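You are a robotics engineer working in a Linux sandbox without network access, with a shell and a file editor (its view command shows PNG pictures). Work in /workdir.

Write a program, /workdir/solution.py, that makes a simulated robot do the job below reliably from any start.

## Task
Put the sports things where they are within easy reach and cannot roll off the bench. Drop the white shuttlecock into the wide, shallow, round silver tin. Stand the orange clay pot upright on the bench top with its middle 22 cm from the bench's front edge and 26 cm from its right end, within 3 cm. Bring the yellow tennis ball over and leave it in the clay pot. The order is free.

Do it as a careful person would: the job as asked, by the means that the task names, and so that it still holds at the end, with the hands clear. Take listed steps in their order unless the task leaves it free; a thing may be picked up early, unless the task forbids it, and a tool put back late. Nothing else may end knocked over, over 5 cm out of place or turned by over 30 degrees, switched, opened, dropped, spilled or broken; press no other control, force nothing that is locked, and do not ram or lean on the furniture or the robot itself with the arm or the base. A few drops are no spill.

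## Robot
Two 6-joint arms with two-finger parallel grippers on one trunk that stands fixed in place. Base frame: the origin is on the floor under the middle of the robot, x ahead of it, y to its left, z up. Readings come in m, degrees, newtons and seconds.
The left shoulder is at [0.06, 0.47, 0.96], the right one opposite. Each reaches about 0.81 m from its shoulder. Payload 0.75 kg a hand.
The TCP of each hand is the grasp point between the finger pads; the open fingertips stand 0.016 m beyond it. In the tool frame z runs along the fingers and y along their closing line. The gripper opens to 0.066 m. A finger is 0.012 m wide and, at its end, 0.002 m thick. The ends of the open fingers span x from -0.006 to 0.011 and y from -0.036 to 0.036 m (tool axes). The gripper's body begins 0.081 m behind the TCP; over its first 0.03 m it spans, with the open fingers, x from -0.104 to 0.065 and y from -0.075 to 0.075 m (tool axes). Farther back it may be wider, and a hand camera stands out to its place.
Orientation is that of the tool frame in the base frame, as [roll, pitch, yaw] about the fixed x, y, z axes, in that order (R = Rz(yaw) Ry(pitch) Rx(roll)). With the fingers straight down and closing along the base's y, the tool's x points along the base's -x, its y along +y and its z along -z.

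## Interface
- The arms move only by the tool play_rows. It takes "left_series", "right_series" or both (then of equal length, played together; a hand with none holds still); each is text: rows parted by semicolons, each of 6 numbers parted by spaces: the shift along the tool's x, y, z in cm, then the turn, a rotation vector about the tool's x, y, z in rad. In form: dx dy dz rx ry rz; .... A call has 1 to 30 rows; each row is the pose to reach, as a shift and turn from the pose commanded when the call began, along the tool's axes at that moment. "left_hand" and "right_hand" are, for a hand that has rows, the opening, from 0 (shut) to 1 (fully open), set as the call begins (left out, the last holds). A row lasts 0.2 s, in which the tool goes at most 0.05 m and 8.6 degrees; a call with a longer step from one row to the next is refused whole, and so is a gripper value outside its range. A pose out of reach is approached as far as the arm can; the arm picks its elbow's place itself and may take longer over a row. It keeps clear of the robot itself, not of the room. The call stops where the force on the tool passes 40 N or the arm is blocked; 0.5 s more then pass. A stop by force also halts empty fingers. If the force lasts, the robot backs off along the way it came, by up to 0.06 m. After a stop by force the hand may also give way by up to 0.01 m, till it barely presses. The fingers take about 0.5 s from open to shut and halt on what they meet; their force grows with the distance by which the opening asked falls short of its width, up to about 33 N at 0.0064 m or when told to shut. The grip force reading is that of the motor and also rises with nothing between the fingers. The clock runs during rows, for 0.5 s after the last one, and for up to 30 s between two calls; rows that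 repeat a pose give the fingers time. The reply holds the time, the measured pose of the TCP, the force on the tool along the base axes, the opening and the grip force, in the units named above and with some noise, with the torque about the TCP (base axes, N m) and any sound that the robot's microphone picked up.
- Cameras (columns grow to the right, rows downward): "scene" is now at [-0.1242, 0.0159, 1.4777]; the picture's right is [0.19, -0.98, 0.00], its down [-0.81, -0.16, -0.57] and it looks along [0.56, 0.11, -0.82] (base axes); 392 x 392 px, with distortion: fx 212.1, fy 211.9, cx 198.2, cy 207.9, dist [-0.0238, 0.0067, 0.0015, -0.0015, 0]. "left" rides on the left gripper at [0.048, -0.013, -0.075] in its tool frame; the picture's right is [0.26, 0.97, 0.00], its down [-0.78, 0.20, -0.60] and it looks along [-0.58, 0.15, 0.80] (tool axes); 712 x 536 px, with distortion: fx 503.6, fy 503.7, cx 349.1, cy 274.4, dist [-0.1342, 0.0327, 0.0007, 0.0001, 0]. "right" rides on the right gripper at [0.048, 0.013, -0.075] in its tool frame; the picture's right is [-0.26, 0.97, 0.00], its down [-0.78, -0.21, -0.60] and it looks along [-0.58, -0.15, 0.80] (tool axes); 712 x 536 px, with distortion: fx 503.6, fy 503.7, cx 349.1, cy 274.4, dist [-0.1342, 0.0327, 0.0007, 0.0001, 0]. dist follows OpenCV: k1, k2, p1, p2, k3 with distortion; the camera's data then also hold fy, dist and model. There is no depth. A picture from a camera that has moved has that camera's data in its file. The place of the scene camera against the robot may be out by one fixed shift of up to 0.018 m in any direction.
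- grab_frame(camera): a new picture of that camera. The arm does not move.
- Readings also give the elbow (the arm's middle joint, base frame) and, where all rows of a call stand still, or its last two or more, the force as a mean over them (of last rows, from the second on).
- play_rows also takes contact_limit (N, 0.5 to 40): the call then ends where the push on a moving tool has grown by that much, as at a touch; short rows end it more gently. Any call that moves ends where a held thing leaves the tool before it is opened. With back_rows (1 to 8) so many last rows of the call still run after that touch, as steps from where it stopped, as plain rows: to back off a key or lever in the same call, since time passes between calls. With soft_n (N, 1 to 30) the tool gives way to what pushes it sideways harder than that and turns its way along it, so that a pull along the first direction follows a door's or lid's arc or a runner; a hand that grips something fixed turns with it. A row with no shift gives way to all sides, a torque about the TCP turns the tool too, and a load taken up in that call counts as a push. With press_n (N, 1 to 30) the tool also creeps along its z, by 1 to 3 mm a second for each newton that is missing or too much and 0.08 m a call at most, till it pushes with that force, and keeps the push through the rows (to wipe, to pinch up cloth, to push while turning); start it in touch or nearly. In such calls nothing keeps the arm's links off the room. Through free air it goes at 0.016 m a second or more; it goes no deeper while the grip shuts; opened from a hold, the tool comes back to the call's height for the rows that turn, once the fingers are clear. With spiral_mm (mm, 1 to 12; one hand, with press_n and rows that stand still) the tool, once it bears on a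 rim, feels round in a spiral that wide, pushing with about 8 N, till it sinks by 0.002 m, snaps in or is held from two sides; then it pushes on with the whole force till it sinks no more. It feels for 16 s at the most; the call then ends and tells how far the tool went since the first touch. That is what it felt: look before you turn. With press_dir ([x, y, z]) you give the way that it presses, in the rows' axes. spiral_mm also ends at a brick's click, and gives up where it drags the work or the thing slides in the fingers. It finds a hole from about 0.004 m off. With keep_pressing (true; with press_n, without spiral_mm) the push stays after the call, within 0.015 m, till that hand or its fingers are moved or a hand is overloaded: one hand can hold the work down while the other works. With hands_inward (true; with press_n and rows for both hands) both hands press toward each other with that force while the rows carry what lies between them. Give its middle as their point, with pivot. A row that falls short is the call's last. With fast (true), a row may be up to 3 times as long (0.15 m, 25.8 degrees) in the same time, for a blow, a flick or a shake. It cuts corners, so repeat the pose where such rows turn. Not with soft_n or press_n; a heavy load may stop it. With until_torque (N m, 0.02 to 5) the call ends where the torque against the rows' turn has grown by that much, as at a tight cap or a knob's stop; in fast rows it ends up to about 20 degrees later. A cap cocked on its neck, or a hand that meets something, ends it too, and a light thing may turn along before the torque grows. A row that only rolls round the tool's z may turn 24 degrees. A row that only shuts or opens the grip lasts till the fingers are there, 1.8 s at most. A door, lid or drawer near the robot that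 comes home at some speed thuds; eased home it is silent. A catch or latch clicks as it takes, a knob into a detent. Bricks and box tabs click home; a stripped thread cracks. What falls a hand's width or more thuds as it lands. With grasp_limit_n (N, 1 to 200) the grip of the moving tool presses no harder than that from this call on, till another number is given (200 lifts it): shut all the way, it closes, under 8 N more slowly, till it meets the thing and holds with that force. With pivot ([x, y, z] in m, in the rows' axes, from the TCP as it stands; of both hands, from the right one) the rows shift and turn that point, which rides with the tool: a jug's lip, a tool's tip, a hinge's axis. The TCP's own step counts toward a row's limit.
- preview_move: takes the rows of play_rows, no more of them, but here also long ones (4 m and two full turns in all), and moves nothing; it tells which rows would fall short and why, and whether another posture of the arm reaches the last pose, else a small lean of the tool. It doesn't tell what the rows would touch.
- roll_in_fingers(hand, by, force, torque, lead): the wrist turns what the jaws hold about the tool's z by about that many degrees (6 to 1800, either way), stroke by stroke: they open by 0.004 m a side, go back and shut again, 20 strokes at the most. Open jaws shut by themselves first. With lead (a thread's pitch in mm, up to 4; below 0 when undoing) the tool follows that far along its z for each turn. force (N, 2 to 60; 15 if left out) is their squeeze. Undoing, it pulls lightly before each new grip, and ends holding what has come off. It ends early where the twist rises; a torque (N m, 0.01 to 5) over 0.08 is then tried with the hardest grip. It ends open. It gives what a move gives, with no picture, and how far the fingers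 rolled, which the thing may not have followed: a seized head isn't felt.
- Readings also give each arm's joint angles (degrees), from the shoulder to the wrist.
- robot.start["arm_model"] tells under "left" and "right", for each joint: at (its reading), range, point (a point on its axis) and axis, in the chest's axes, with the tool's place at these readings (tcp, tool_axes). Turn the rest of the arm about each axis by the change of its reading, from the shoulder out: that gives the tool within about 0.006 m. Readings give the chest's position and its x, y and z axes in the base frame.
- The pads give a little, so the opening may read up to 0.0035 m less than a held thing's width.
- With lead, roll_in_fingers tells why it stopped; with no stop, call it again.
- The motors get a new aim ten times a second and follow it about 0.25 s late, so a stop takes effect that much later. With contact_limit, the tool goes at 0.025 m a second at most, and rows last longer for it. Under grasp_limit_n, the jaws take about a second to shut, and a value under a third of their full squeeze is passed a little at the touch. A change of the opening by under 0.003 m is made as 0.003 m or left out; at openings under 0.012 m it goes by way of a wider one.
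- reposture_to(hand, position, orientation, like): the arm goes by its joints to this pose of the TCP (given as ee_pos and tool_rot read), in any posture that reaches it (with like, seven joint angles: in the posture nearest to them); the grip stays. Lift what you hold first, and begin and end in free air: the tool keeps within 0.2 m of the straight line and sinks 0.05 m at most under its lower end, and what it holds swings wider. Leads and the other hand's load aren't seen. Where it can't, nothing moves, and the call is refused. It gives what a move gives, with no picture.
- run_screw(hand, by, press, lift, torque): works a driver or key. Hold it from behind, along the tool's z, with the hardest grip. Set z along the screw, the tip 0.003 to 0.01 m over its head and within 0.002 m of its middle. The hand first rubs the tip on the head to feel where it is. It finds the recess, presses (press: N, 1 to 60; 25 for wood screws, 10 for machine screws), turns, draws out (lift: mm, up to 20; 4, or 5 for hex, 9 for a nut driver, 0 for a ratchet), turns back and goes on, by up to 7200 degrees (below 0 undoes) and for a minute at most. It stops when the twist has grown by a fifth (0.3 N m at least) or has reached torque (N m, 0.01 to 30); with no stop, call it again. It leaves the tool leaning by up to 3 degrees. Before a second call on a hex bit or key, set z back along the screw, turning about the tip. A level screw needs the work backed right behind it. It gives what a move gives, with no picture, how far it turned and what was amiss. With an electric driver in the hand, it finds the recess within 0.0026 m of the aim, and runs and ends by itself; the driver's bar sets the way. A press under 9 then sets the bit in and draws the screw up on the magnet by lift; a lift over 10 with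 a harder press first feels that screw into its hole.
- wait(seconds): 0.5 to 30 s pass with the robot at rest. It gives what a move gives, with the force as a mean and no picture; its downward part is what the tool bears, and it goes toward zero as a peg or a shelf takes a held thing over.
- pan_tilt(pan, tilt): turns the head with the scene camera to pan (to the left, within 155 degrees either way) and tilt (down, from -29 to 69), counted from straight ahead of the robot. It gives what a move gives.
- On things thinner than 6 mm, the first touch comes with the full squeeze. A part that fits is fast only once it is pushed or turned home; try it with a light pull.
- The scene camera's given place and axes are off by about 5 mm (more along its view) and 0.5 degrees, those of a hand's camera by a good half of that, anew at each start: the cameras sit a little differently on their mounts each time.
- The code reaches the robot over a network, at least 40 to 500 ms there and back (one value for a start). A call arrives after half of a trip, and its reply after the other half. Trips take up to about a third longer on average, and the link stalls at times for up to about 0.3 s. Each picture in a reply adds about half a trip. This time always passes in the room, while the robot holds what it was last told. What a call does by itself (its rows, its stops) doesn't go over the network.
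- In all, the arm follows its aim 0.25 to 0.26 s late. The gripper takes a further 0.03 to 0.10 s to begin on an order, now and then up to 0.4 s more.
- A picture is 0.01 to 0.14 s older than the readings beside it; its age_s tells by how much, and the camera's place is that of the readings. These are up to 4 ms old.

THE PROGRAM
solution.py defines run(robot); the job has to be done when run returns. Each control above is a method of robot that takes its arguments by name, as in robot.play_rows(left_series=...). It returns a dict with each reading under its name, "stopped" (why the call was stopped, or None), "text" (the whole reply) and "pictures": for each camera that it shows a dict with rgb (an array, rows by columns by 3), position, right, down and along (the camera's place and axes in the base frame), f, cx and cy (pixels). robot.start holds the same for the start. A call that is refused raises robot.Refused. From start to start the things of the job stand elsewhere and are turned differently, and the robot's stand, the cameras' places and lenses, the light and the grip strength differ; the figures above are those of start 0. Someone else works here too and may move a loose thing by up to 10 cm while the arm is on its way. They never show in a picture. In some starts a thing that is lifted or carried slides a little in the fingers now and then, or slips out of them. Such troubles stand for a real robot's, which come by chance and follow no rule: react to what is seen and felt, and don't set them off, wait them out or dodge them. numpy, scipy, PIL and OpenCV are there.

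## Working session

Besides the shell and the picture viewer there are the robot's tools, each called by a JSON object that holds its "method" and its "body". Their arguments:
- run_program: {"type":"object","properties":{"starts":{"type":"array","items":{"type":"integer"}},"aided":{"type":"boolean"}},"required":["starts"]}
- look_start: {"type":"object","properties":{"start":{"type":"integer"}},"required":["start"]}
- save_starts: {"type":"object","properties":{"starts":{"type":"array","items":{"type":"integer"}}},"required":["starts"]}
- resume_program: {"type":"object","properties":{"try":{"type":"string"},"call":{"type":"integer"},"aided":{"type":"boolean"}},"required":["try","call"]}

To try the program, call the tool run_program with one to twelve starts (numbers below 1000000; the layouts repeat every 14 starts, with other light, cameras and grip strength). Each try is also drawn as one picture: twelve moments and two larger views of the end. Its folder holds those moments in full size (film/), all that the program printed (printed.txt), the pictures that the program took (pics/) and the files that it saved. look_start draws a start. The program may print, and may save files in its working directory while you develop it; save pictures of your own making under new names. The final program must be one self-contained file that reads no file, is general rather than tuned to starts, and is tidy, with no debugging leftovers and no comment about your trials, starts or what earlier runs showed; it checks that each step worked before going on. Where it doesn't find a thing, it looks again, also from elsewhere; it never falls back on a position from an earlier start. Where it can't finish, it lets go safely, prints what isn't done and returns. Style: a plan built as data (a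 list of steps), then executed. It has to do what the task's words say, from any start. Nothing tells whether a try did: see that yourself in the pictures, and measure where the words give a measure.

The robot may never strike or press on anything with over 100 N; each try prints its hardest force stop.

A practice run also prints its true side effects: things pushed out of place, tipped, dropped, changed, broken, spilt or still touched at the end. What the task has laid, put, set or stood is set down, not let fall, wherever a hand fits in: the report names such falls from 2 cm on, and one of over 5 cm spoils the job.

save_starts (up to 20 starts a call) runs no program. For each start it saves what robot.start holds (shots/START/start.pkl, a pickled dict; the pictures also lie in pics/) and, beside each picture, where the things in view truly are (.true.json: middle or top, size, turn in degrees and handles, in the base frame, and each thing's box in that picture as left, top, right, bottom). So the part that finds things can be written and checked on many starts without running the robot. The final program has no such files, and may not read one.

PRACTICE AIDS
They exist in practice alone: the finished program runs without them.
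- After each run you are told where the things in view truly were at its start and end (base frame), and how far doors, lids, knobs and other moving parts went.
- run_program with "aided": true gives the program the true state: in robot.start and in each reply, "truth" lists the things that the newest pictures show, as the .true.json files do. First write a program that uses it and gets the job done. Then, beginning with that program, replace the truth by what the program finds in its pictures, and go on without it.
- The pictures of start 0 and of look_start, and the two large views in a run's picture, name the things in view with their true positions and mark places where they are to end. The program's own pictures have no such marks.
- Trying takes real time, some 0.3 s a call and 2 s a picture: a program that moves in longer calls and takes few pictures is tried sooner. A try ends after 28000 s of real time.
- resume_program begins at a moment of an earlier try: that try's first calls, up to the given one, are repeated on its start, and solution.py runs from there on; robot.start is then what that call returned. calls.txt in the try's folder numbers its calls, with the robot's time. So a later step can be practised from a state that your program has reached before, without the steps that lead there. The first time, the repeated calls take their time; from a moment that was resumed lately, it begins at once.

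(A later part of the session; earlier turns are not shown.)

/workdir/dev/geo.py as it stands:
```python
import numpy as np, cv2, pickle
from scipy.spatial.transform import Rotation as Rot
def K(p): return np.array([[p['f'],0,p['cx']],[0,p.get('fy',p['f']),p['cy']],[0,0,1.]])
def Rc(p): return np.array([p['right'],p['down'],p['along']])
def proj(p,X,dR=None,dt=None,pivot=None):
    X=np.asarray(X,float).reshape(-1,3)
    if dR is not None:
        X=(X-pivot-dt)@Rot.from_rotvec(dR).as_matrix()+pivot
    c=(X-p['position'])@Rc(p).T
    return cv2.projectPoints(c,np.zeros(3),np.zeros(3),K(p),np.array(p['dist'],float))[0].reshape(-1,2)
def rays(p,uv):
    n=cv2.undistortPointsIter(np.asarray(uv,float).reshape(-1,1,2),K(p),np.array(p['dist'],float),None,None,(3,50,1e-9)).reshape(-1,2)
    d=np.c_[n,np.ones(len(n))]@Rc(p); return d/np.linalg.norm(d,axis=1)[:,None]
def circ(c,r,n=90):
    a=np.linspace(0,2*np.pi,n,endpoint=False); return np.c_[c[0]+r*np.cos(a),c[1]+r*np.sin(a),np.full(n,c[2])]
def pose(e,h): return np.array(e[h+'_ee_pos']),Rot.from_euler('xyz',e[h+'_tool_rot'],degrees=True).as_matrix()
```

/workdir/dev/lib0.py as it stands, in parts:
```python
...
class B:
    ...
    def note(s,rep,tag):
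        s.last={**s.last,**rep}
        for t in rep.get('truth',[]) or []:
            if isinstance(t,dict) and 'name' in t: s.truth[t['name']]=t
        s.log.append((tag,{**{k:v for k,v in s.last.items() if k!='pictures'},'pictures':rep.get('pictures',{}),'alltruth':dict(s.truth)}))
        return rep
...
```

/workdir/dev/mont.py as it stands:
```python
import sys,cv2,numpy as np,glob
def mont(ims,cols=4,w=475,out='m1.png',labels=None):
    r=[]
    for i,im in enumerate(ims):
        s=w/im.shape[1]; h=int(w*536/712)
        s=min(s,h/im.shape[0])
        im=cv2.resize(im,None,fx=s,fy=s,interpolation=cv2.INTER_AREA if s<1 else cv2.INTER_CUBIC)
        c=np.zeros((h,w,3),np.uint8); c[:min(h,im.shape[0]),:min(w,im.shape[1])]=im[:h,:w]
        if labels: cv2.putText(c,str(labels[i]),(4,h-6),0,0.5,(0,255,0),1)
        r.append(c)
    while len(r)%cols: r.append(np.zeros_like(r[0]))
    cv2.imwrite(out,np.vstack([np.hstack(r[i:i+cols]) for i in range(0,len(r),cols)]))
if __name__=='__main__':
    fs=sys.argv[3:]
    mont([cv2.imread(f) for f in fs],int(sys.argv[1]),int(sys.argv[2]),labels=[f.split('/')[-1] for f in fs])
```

```bash
cd /workdir; python3 -c "
import pickle, numpy as np, cv2, json
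ims=[]
for i in range(100,140):
    s=pickle.load(open(f'shots/{i}/start.pkl','rb'))
    T={t['name']:t for t in json.load(open(f'shots/{i}/pics/000_scene.true.json'))['things']}
    b=T['tennis ball']['box']; x,y=(b[0]+b[2])//2,(b[1]+b[3])//2
    im=s['pictures']['scene']['rgb'][:,:,::-1]
    im=cv2.getRectSubPix(im.copy(),(190,110),(x+10,y-10))
    im=cv2.resize(im,None,fx=2,fy=2,interpolation=cv2.INTER_CUBIC)
    cv2.putText(im,str(i),(5,210),0,0.6,(0,255,0),2)
    ims.append(im)
    if i<116: print(i,T['tennis ball']['centre'],T['parts bench top']['top'],T['parts bench top']['yaw'],end=' | ')
cv2.imwrite('m1.png',np.vstack([np.hstack(ims[i*5:i*5+5]) for i in range(8)]))
"
```

```text
100 [0.341, 0.056, 0.893] [0.43, 0.3, 0.86] -90.0 | 101 [0.374, 0.007, 0.893] [0.43, 0.3, 0.86] -90.0 | 102 [0.348, 0.079, 0.893] [0.43, 0.4, 0.86] -90.0 | 103 [0.39, 0.002, 0.893] [0.43, 0.3, 0.86] -90.0 | 104 [0.44, 0.029, 0.893] [0.43, 0.35, 0.86] -90.0 | 105 [0.355, -0.022, 0.893] [0.43, 0.3, 0.86] -90.0 | 106 [0.411, 0.147, 0.893] [0.43, 0.35, 0.86] -90.0 | 107 [0.395, 0.102, 0.893] [0.43, 0.35, 0.86] -90.0 | 108 [0.358, 0.117, 0.893] [0.43, 0.4, 0.86] -90.0 | 109 [0.422, -0.007, 0.893] [0.43, 0.3, 0.86] -90.0 | 110 [0.28, 0.105, 0.893] [0.43, 0.4, 0.86] -90.0 | 111 [0.462, 0.048, 0.893] [0.43, 0.35, 0.86] -90.0 | 112 [0.374, 0.1, 0.893] [0.43, 0.4, 0.86] -90.0 | 113 [0.303, -0.002, 0.893] [0.43, 0.35, 0.86] -90.0 | 114 [0.341, 0.056, 0.893] [0.43, 0.3, 0.86] -90.0 | 115 [0.374, 0.007, 0.893] [0.43, 0.3, 0.86] -90.0 | 
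```

View /workdir/m1.png

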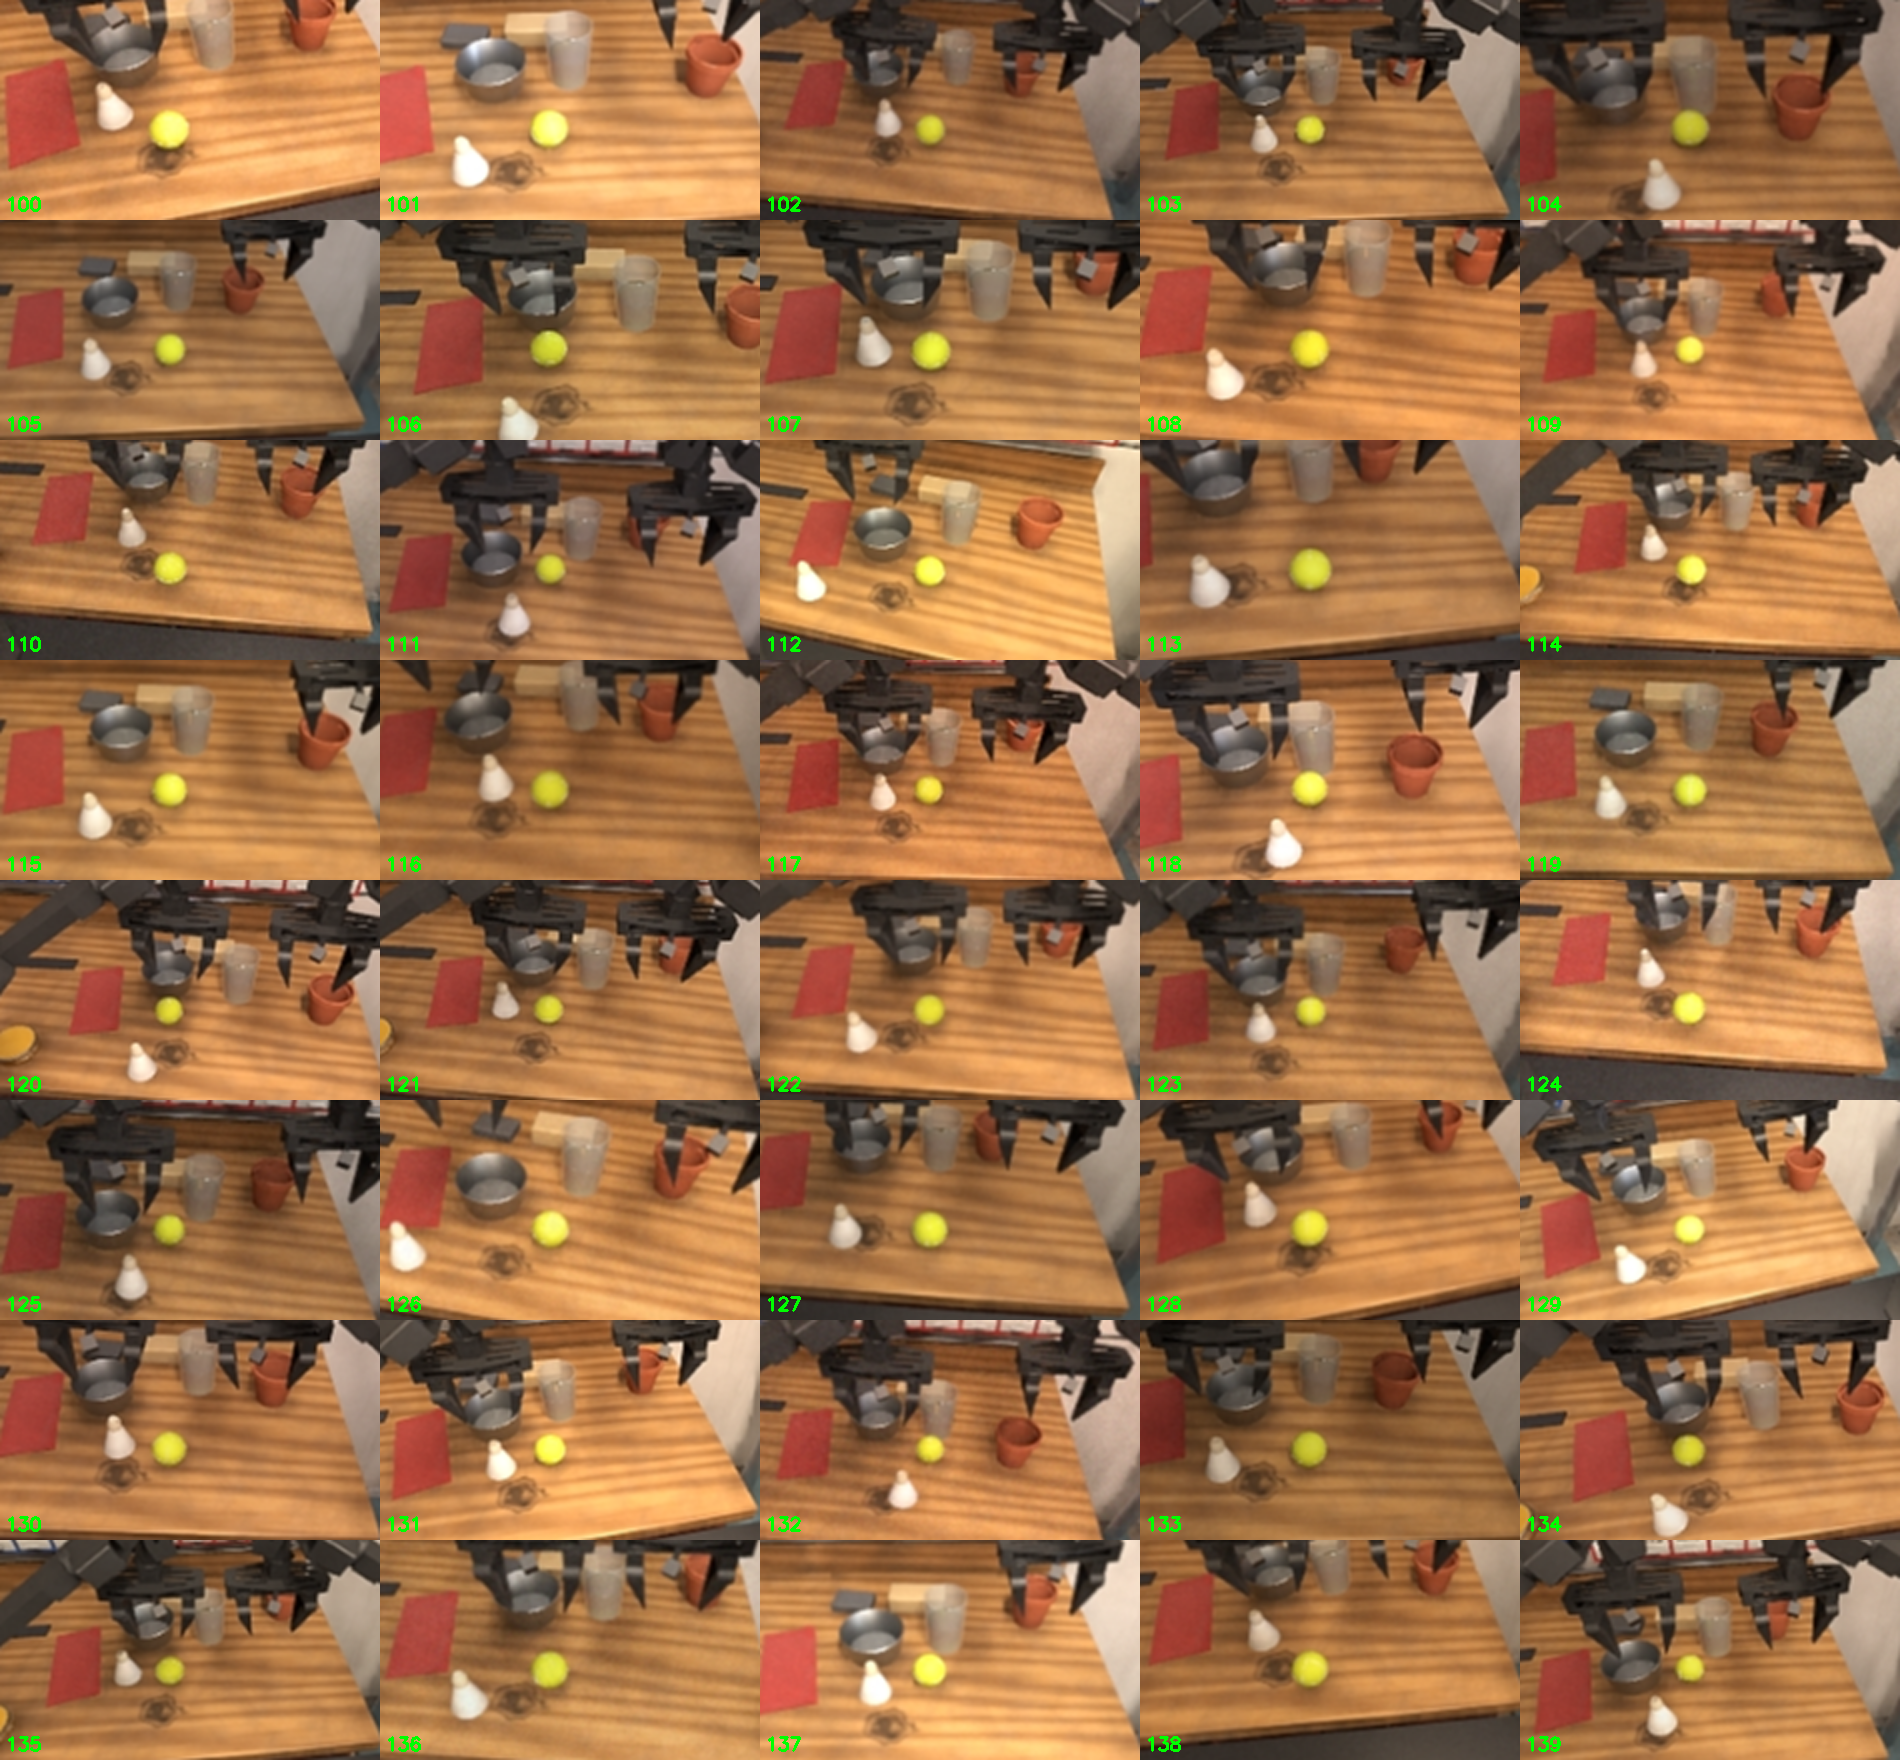

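```bash
cd /workdir; cat > dev/col.py <<'EOF'
import sys; sys.path.insert(0,'dev')
from geo import *
import json,glob
def feats(rgb):
    L=np.log(cv2.GaussianBlur(rgb.astype(np.float32),(0,0),1.0)+4)
    return np.dstack([L[...,0]-L[...,1],L[...,1]-L[...,2],L[...,1]])
import collections
D=collections.defaultdict(list)
for d in sorted(glob.glob('shots/*')):
    s=pickle.load(open(d+'/start.pkl','rb'))
    for c in ('scene','left','right'):
        p=s['pictures'][c]; F=feats(p['rgb'])
        T={t['name']:t for t in json.load(open(f'{d}/pics/000_{c}.true.json'))['things']}
        hsv=cv2.cvtColor(p['rgb'],cv2.COLOR_RGB2HSV)
        w=(hsv[...,0]>=10)&(hsv[...,0]<=21)&(hsv[...,1]>100)&(hsv[...,2]>70)
        if w.mean()<0.1: continue
        ref=np.median(F[w],axis=0); D[c,'woodabs'].append(ref[None])
        D[c,'wood'].append((F[w]-ref)[::50])
        for n,t in T.items():
            if 'box' not in t or n not in('tennis ball','clay pot','shuttlecock','chain bath tin','oil measuring jug','shop rag'): continue
            x0,y0,x1,y1=t['box']; cx,cy=(x0+x1)/2,(y0+y1)/2; a,b=(x1-x0)*.2,(y1-y0)*.2
            sl=np.s_[max(0,int(cy-b)):int(cy+b)+1,max(0,int(cx-a)):int(cx+a)+1]
            f=(F[sl]-ref).reshape(-1,3)
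            if n!='chain bath tin': f=f[(hsv[sl][...,2]>95).ravel()]
            if len(f): D[c,n].append(f[np.random.randint(0,len(f),100)])
np.set_printoptions(precision=2,suppress=True,linewidth=200)
for k in sorted(D):
    a=np.vstack(D[k]); q=np.percentile(a,[2,10,50,90,98],axis=0)
    print('%-6s %-18s'%k,'u',q[:,0],'v',q[:,1],'l',q[:,2])
EOF
python3 dev/col.py
```

```text
left   chain bath tin     u [-0.32 -0.3  -0.28 -0.25 -0.24] v [-0.45 -0.43 -0.42 -0.4  -0.39] l [-0.54 -0.37 -0.04  0.08  0.14]
left   clay pot           u [-0.28 -0.26 -0.    0.06  0.47] v [-0.44 -0.42 -0.04  0.05  0.08] l [-0.68 -0.51 -0.11  0.13  0.18]
left   oil measuring jug  u [-0.25 -0.23 -0.19 -0.14 -0.09] v [-0.35 -0.34 -0.31 -0.25 -0.17] l [-0.25 -0.12  0.08  0.23  0.3 ]
left   shop rag           u [-0.17  0.19  0.56  0.66  0.69] v [-0.38 -0.36 -0.34 -0.32 -0.3 ] l [-0.86 -0.77 -0.62 -0.54 -0.49]
left   shuttlecock        u [-0.39 -0.37 -0.33 -0.25 -0.2 ] v [-0.52 -0.5  -0.43 -0.31 -0.27] l [0.34 0.45 0.56 0.66 0.73]
left   tennis ball        u [-0.39 -0.37 -0.35 -0.32 -0.28] v [-0.33 -0.16  0.22  0.67  0.93] l [0.36 0.48 0.59 0.67 0.72]
left   wood               u [-0.15 -0.07 -0.    0.08  0.12] v [-0.17 -0.09 -0.    0.09  0.13] l [-0.66 -0.43 -0.    0.24  0.35]
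left   woodabs            u [0.31 0.33 0.36 0.39 0.4 ] v [0.45 0.47 0.49 0.53 0.56] l [4.74 4.82 4.93 5.06 5.1 ]
right  chain bath tin     u [-0.32 -0.3  -0.25 -0.2  -0.15] v [-0.52 -0.47 -0.42 -0.37 -0.32] l [-1.63 -1.59 -1.23 -0.17  0.13]
right  clay pot           u [0.19 0.28 0.33 0.38 0.41] v [-0.13 -0.1  -0.06 -0.    0.03] l [-0.94 -0.77 -0.54 -0.25 -0.05]
right  oil measuring jug  u [-0.26 -0.23 -0.2  -0.13  0.  ] v [-0.38 -0.36 -0.33 -0.26 -0.03] l [-0.4  -0.17  0.02  0.15  0.22]
right  shuttlecock        u [-0.38 -0.37 -0.29 -0.04 -0.01] v [-0.47 -0.46 -0.39 -0.07 -0.05] l [-0.25 -0.15  0.43  0.63  0.7 ]
right  tennis ball        u [-0.4  -0.38 -0.35 -0.32 -0.27] v [-0.22 -0.05  0.39  0.86  0.93] l [0.2  0.39 0.54 0.66 0.69]
right  wood               u [-0.12 -0.05  0.    0.09  0.13] v [-0.14 -0.07 -0.    0.08  0.12] l [-0.72 -0.4   0.    0.19  0.26]
right  woodabs            u [0.31 0.33 0.36 0.39 0.41] v [0.47 0.49 0.51 0.54 0.56] l [4.73 4.85 4.95 5.08 5.16]
scene  chain bath tin     u [-0.34 -0.33 -0.3  -0.25 -0.2 ] v [-0.49 -0.46 -0.44 -0.4  -0.34] l [-0.65 -0.37 -0.1   0.06  0.15]
scene  clay pot           u [-0.24  0.17  0.31  0.36  0.38] v [-0.4  -0.18 -0.06 -0.    0.03] l [-0.66 -0.55 -0.36 -0.17  0.09]
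scene  oil measuring jug  u [-0.24 -0.23 -0.21 -0.17 -0.14] v [-0.37 -0.35 -0.33 -0.3  -0.28] l [-0.06  0.04  0.14  0.24  0.29]
scene  shop rag           u [0.48 0.5  0.54 0.58 0.61] v [-0.38 -0.37 -0.36 -0.35 -0.34] l [-0.73 -0.67 -0.55 -0.44 -0.39]
scene  shuttlecock        u [-0.38 -0.36 -0.3  -0.25 -0.19] v [-0.5  -0.47 -0.41 -0.35 -0.3 ] l [0.33 0.52 0.66 0.78 0.82]
scene  tennis ball        u [-0.38 -0.38 -0.36 -0.34 -0.33] v [0.   0.25 0.67 0.83 0.86] l [0.54 0.59 0.73 0.82 0.86]
scene  wood               u [-0.14 -0.05 -0.    0.05  0.11] v [-0.23 -0.09 -0.    0.07  0.47] l [-0.62 -0.42  0.    0.28  0.37]
scene  woodabs            u [0.34 0.35 0.38 0.41 0.43] v [0.47 0.48 0.51 0.55 0.56] l [4.55 4.59 4.72 4.93 4.97]
```

```bash
cd /workdir; cat > dev/tips.py <<'EOF'
import sys; sys.path.insert(0,'dev')
from geo import *
from mont import mont
import glob
ims=[]
np.set_printoptions(precision=4,suppress=True,linewidth=200)
for c in ('left','right'):
    acc=[]
    for d in sorted(glob.glob('shots/*')):
        s=pickle.load(open(d+'/start.pkl','rb')); p=s['pictures'][c]
        acc.append(p['rgb'][...,0]<95)
        t,R=pose(s,c)
        if d[-2:] in('/1','/2','/3'): print(c,R.T@(p['position']-t),(Rc(p)@R).ravel())
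    m=np.mean(acc,0); im=cv2.cvtColor((255-m*255).astype(np.uint8),cv2.COLOR_GRAY2BGR)
    for sy in(-1,1):
        for x in(-0.006,0.011):
            for y in (0.034,0.036):
                u=proj(p,t+R@[x,sy*y,0.016])[0]; cv2.circle(im,tuple(int(v) for v in u),2,(0,0,255),-1)
    ims.append(im)
mont(ims,2,712)
EOF
python3 dev/tips.py
```

```text
left [ 0.0483 -0.0125 -0.0745] [ 0.2565  0.9665  0.0006 -0.7752  0.2061 -0.597  -0.5771  0.1528  0.8022]
left [ 0.048  -0.0128 -0.0745] [ 0.2547  0.9671 -0.0018 -0.7756  0.2032 -0.5976 -0.5775  0.1536  0.8018]
left [ 0.0477 -0.0134 -0.0748] [ 0.2569  0.9664 -0.0001 -0.7761  0.2062 -0.5959 -0.5759  0.1532  0.803 ]
right [ 0.049   0.0128 -0.0753] [-0.2559  0.9667  0.0006 -0.7757 -0.2049 -0.597  -0.577  -0.1532  0.8023]
right [ 0.0483  0.0136 -0.0755] [-0.2568  0.9665 -0.0018 -0.7753 -0.2071 -0.5967 -0.577  -0.1519  0.8025]
right [ 0.0474  0.0135 -0.0758] [-0.2562  0.9666 -0.0001 -0.776  -0.2057 -0.5963 -0.5764 -0.1527  0.8027]
```

View /workdir/m1.png

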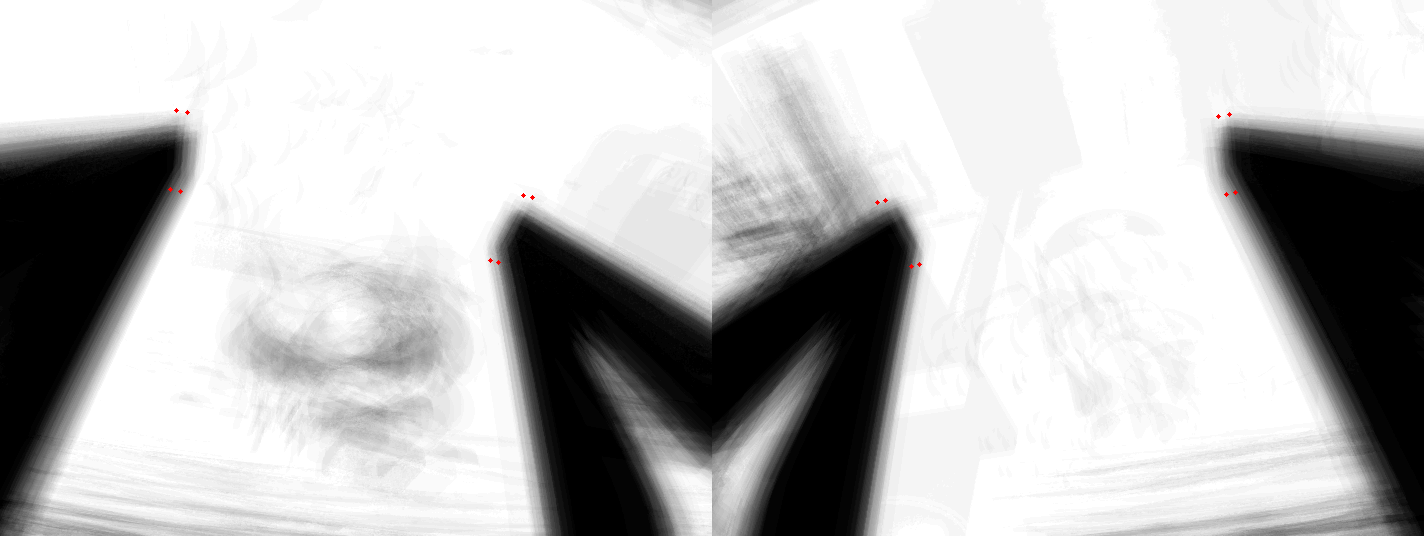

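```bash
cd /workdir; cat > dev/vis0.py <<'EOF'
import numpy as np, cv2
from scipy.ndimage import map_coordinates
from scipy.optimize import least_squares
from scipy.spatial.transform import Rotation
UP=np.array([0,0,1.])
def ramp(x,a,b): return np.clip((x-a)/(b-a),0,1)
class Shape:
    CELL=0.0005
    def __init__(s,profile):
        s.profile=np.array(profile); s.height=s.profile[-1,0]; s.radius=s.profile[:,1].max()
        poly=np.array([(r,z) for z,r in profile]+[(-r,z) for z,r in profile[::-1]])
        r,z=np.meshgrid(np.arange(0,0.15,s.CELL),np.arange(-0.1,0.25,s.CELL))
        P=np.dstack([r,z]); d=np.full(r.shape,9.)
        for a,b in zip(poly,np.roll(poly,-1,0)):
            t=np.clip((P-a)@(b-a)/max((b-a)@(b-a),1e-12),0,1)
            d=np.minimum(d,np.linalg.norm(P-a-t[...,None]*(b-a),axis=2))
        inside=r<np.interp(z,s.profile[:,0],s.profile[:,1],left=-1,right=-1)
        s.field=np.where(inside,-d,d)
    def miss(s,eye,rays,foot,axis):
        mid=foot+axis*s.height/2
        t=(rays@(mid-eye))[:,None]+np.arange(-0.075,0.075,0.0015)
        P=eye-foot+rays[:,None]*t[...,None]
        z=P@axis; r=np.sqrt(np.maximum((P*P).sum(2)-z*z,0))
        return map_coordinates(s.field,[(z+0.1)/s.CELL,r/s.CELL],order=1,mode='nearest').min(1)
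def colours(rgb,ref=None):
    L=np.log(cv2.GaussianBlur(rgb.astype(np.float32),(0,0),0.8)+4)
    F=np.dstack([L[...,0]-L[...,1],L[...,1]-L[...,2],L[...,1]])
    u,v,l=np.moveaxis(F,2,0)
    w=(abs(u-v+0.13)<0.15)&(abs(u+v-0.87)<0.3)&(l>4.0)
    if ref is None: ref=np.median(F[w],axis=0)
    u,v,l=np.moveaxis(F-ref,2,0)
    lit=ramp(l,-1.25,-0.95)
    return dict(yellow=ramp(v-u,0.12,0.32)*ramp(-u,0.1,0.22),
      clay=ramp(u-v,0.12,0.26)*ramp(u-v,0.72,0.6)*ramp(u+v,-0.2,0),
      pale=ramp(-u-v,0.2,0.36)*ramp(u-v,-0.2,-0.05)*ramp(l,-0.45,-0.25),
      white=ramp(-u-v,0.3,0.5)*ramp(u-v,-0.2,-0.05)*ramp(l,0.15,0.35),
      grey=ramp(-u-v,0.3,0.55)*ramp(u-v,-0.2,-0.05),
      wood=ramp(abs(u-v),0.22,0.12)*ramp(abs(u+v),0.45,0.3)*lit, dark=1-lit)
EOF
cat > dev/fitshape.py <<'EOF'
import sys; sys.path.insert(0,'dev')
from geo import *; from vis0 import *; from mont import mont
np.set_printoptions(precision=4,suppress=True,linewidth=200)
log=pickle.load(open('runs/004_start17/log.pkl','rb'))
def edge(p,cls,c):
    C=colours(p['rgb']); m=(C[cls]>0.5).astype(np.uint8)
    cs,_=cv2.findContours(m,cv2.RETR_EXTERNAL,cv2.CHAIN_APPROX_NONE)
    u=proj(p,c)[0]; k=max([k for k in cs if len(k)>100],key=lambda k:cv2.pointPolygonTest(k,tuple(u),True))[:,0]
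    dark=cv2.dilate((p['rgb'][...,0]<75).astype(np.uint8),np.ones((9,9)))
    k=k[(k[:,0]>1)&(k[:,1]>1)&(k[:,0]<710)&(k[:,1]<534)&(dark[k[:,1],k[:,0]]==0)]
    return k[::4]
ims=[]
for name,cls,tags,mk,q0 in (('clay pot','clay',('pot','potside'),lambda q:[(0,q[0]),(q[2],q[1]),(q[2]+1e-4,q[3]),(q[4],0.052)],[0.033,0.046,0.078,0.052,0.095]),
   ('shuttlecock','pale',('shuttle',),lambda q:[(0,0.0325),(q[0],q[1]),(q[2],q[1]),(q[4],q[3])],[0.058,0.013,0.077,0.008,0.084])):
    E=[]
    for tag,e in log:
        if tag in tags:
            p=list(e['pictures'].values())[0]; c=np.array(e['alltruth'][name]['centre']); k=edge(p,cls,c)
            E.append((p,rays(p,k),k,np.r_[c[:2],0.86]))
    cache={}
    def res(x):
        key=tuple(x[:5])
        if key not in cache: cache[key]=Shape(mk(x[:5]))
        S=cache[key]; r=[]
        for i,(p,d,k,f) in enumerate(E):
            y=x[5+5*i:10+5*i]; ax=np.r_[y[3:]*10,1]; ax/=np.linalg.norm(ax)
            r.append(S.miss(p['position'],d,f+y[:3],ax)*1000); r.append(y[3:]*100)
        r.append([(x[4]-q0[4])*5000])
        return np.concatenate(r)
    x=np.r_[q0,np.zeros(5*len(E))]
    for fs in (5,0.5):
        sol=least_squares(lambda y:res(y-1),x+1,loss='soft_l1',f_scale=fs,diff_step=1e-4,max_nfev=25); x=sol.x-1
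    print(name,x[:5],'med res',np.median(abs(sol.fun))); print(x[5:].reshape(-1,5)*[1000,1000,1000,573,573])
    for i,(p,d,k,f) in enumerate(E):
        im=p['rgb'][...,::-1].copy(); y=x[5+5*i:10+5*i]; ax=np.r_[y[3:]*10,1]; ax/=np.linalg.norm(ax); R=Rot.align_vectors([ax],[UP])[0].as_matrix()
        rings=mk(x[:5])+([(0.095,0.047),(0.078,0.042),(0.006,0.029)] if cls=='clay' else [])
        for z,r in rings: cv2.polylines(im,[proj(p,circ([0,0,z],r)@R.T+f+y[:3]).astype(np.int32)],True,(255,255,0))
        for u in k: cv2.circle(im,tuple(int(v) for v in u),1,(0,255,0))
        ims.append(im)
mont(ims,4,470)
EOF
time python3 dev/fitshape.py
```

```text
clay pot [0.035  0.0461 0.0795 0.0517 0.0951] med res 0.15105280460498927
[[ -8.8847  21.2229   4.5574   0.544   -5.0845]
 [ -5.6509  13.9201   2.5443  -0.1472  -4.1424]
 [ -5.5753  10.5648   1.9486   0.577   -3.7515]
 [-11.3881  -9.5751 -11.5488   1.5443  -3.779 ]]
shuttlecock [-0.0056  0.0043  0.0929  0.0184  0.084 ] med res 0.19667740978740533
[[ 2.0227 13.5953 26.5697 -8.9344  1.8237]
 [ 2.667   9.7479 14.3861 -6.7455  0.8334]
 [-2.6224 11.2622 18.5848 -6.6262 -0.355 ]]
real	0m40.071s
user	0m43.456s
sys	0m1.126s
```

View /workdir/m1.png

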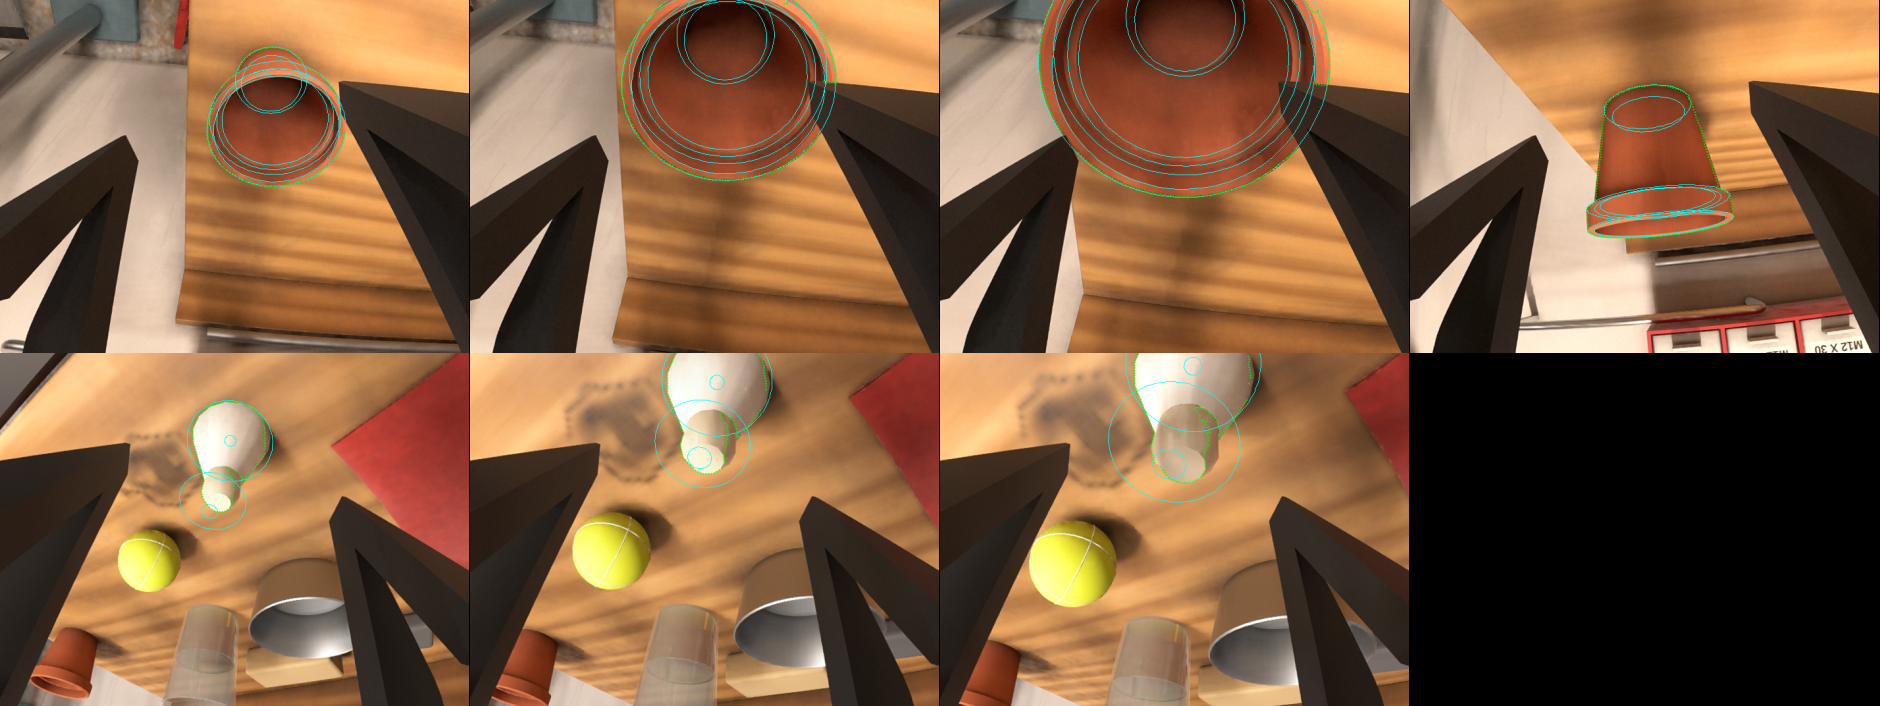

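```bash
cd /workdir; cat > dev/t1.py <<'EOF'
import sys; sys.path.insert(0,'dev')
from geo import *; from vis0 import *; from mont import mont
log=pickle.load(open('runs/004_start17/log.pkl','rb'))
P=[(e['pictures']['left'],e['alltruth']['shuttlecock']['centre']) for t,e in log if t=='shuttle']
import json
for i in (5,102,133):
    s=pickle.load(open(f'shots/{i}/start.pkl','rb')); T={t['name']:t for t in json.load(open(f'shots/{i}/pics/000_scene.true.json'))['things']}
    P.append((s['pictures']['left'],T['shuttlecock']['centre']))
rows=[[],[],[]]
for p,c in P:
    u=proj(p,c)[0]; sz=int(0.11/np.linalg.norm(c-p['position'])*503)
    im=cv2.getRectSubPix(p['rgb'],(sz,sz),tuple(u)); im=cv2.resize(im,(300,300),interpolation=cv2.INTER_CUBIC)
    L=np.log(cv2.GaussianBlur(im.astype(np.float32),(0,0),1)+4); s=L[...,0]-L[...,2]; d=L[...,0]-2*L[...,1]+L[...,2]
    rows[0].append(im[...,::-1]); rows[1].append(cv2.applyColorMap(np.clip(s/1.2*255,0,255).astype(np.uint8),cv2.COLORMAP_TURBO)); rows[2].append(cv2.applyColorMap(np.clip((d+0.3)/0.5*255,0,255).astype(np.uint8),cv2.COLORMAP_TURBO))
cv2.imwrite('m1.png',np.vstack([np.hstack(r) for r in rows]))
EOF
python3 dev/t1.py
```

```text
(no output)
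```

View /workdir/m1.png

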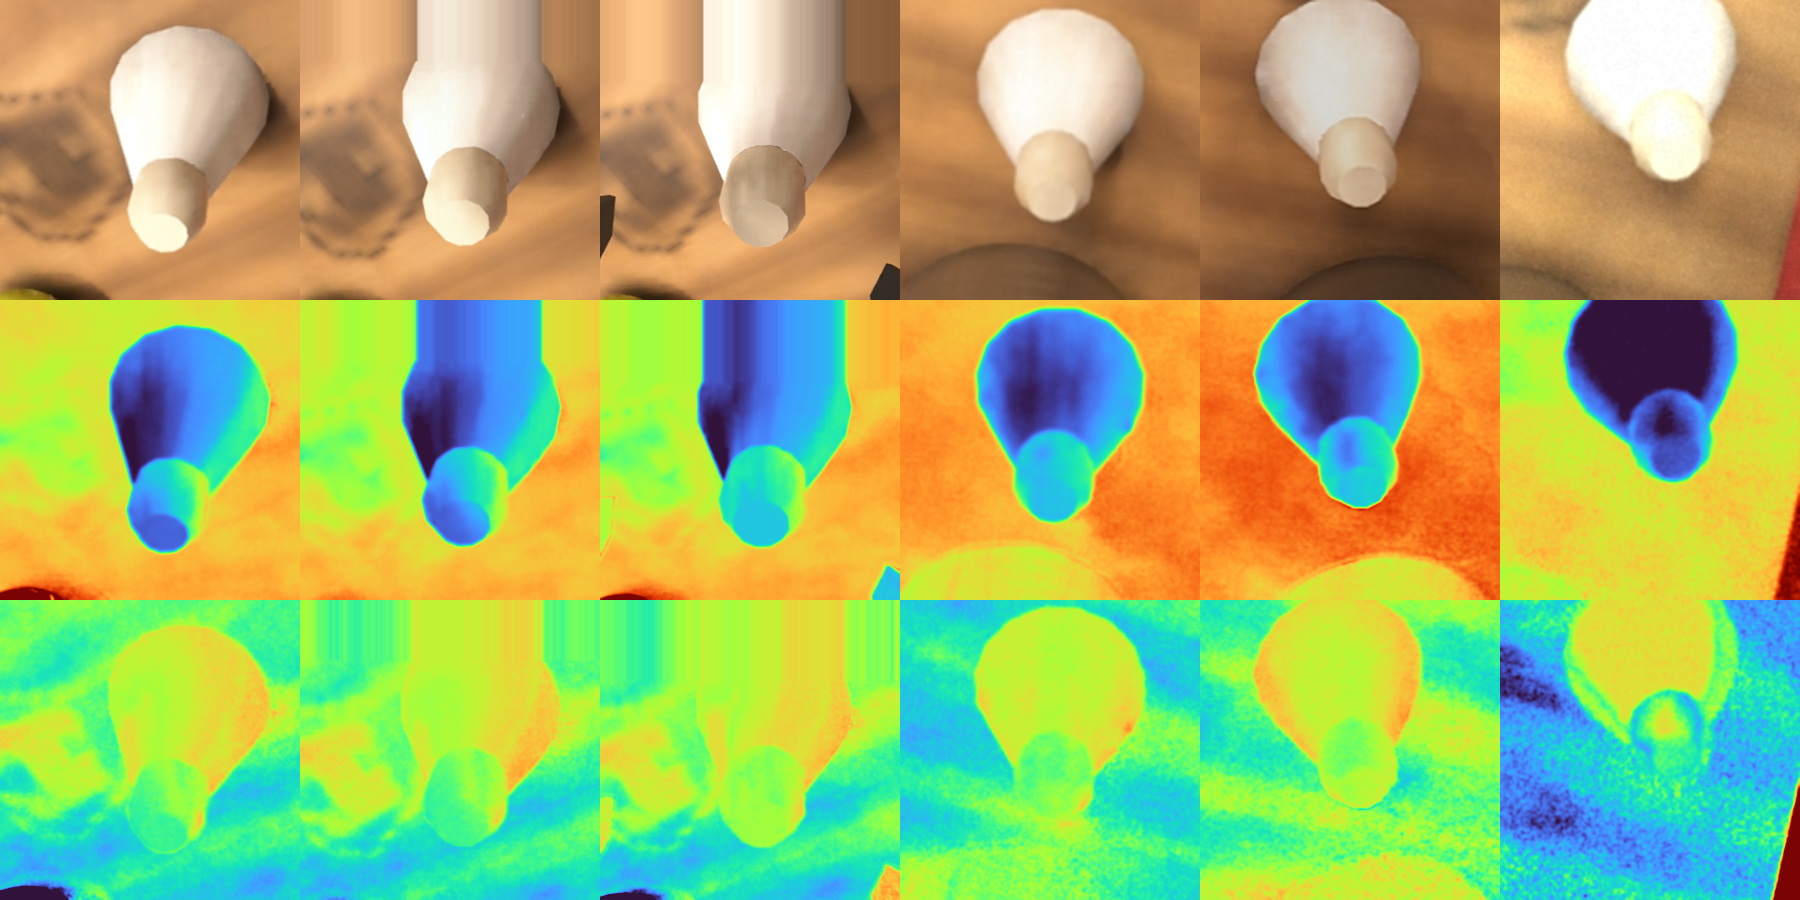

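```bash
cd /workdir; cat > dev/t2.py <<'EOF'
import sys; sys.path.insert(0,'dev')
from geo import *; from vis0 import *; from mont import mont
import json
ims=[]
for i in (0,2,5,8,102,112,117,133,127):
    s=pickle.load(open(f'shots/{i}/start.pkl','rb')); p=s['pictures']['scene']; T={t['name']:t for t in json.load(open(f'shots/{i}/pics/000_scene.true.json'))['things']}
    y0=T['parts bench top']['top'][1]-0.7
    X,Y=np.meshgrid(np.arange(0.42,0.08,-0.001),np.arange(y0+0.5,y0-0.1,-0.001),indexing='ij')
    uv=proj(p,np.dstack([X,Y,X*0+0.86])).reshape(*X.shape,2).astype(np.float32)
    im=cv2.remap(p['rgb'][...,::-1].copy(),uv,None,cv2.INTER_LINEAR)
    for k in range(0,600,40): im[230,k:k+6]=(0,255,0)
    for k in range(0,340,40): im[k:k+6,500]=(0,255,0)
    ims.append(im)
cv2.imwrite('m1.png',np.vstack([np.hstack(ims[i*3:i*3+3]) for i in range(3)]))
EOF
python3 dev/t2.py
```

```text
Traceback (most recent call last):
  File "/workdir/dev/t2.py", line 14, in <module>
    cv2.imwrite('m1.png',np.vstack([np.hstack(ims[i*3:i*3+3]) for i in range(3)]))
                         ~~~~~~~~~^^^^^^^^^^^^^^^^^^^^^^^^^^^^^^^^^^^^^^^^^^^^^^^
ValueError: all the input array dimensions except for the concatenation axis must match exactly, but along dimension 1, the array at index 0 has size 1802 and the array at index 1 has size 1800
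```

View /workdir/m1.png

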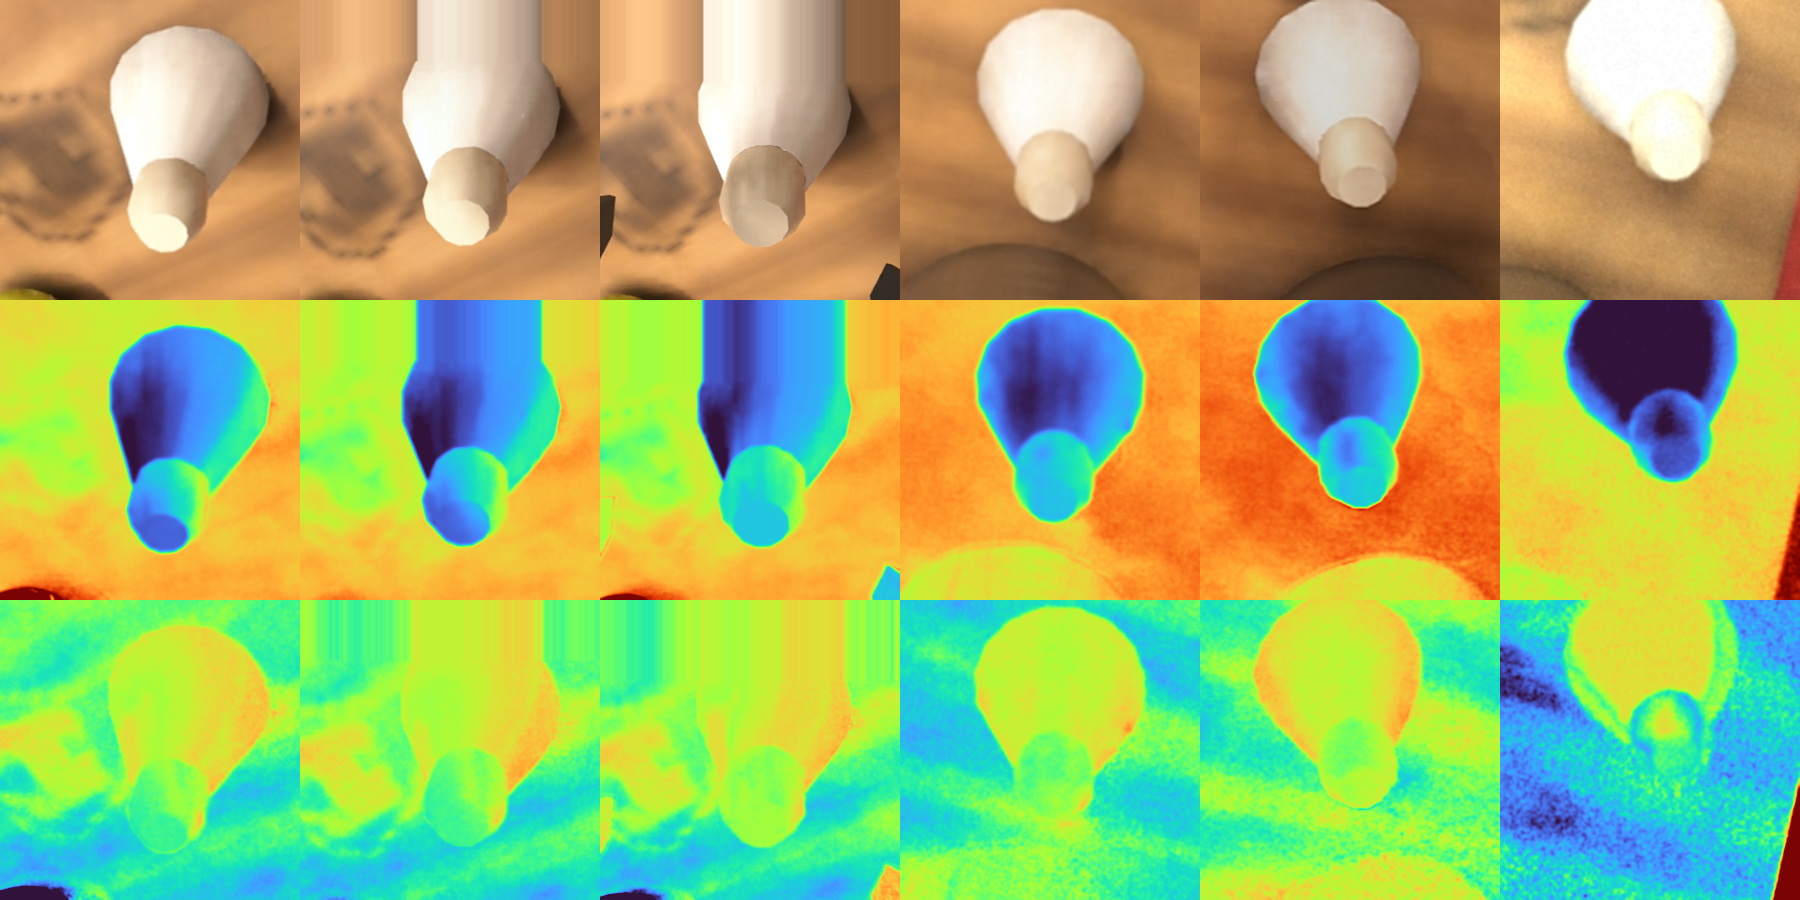

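```bash
cd /workdir; sed -i 's/ims.append(im)/ims.append(im[:340,:600])/' dev/t2.py; python3 dev/t2.py
```

```text
(no output)
```

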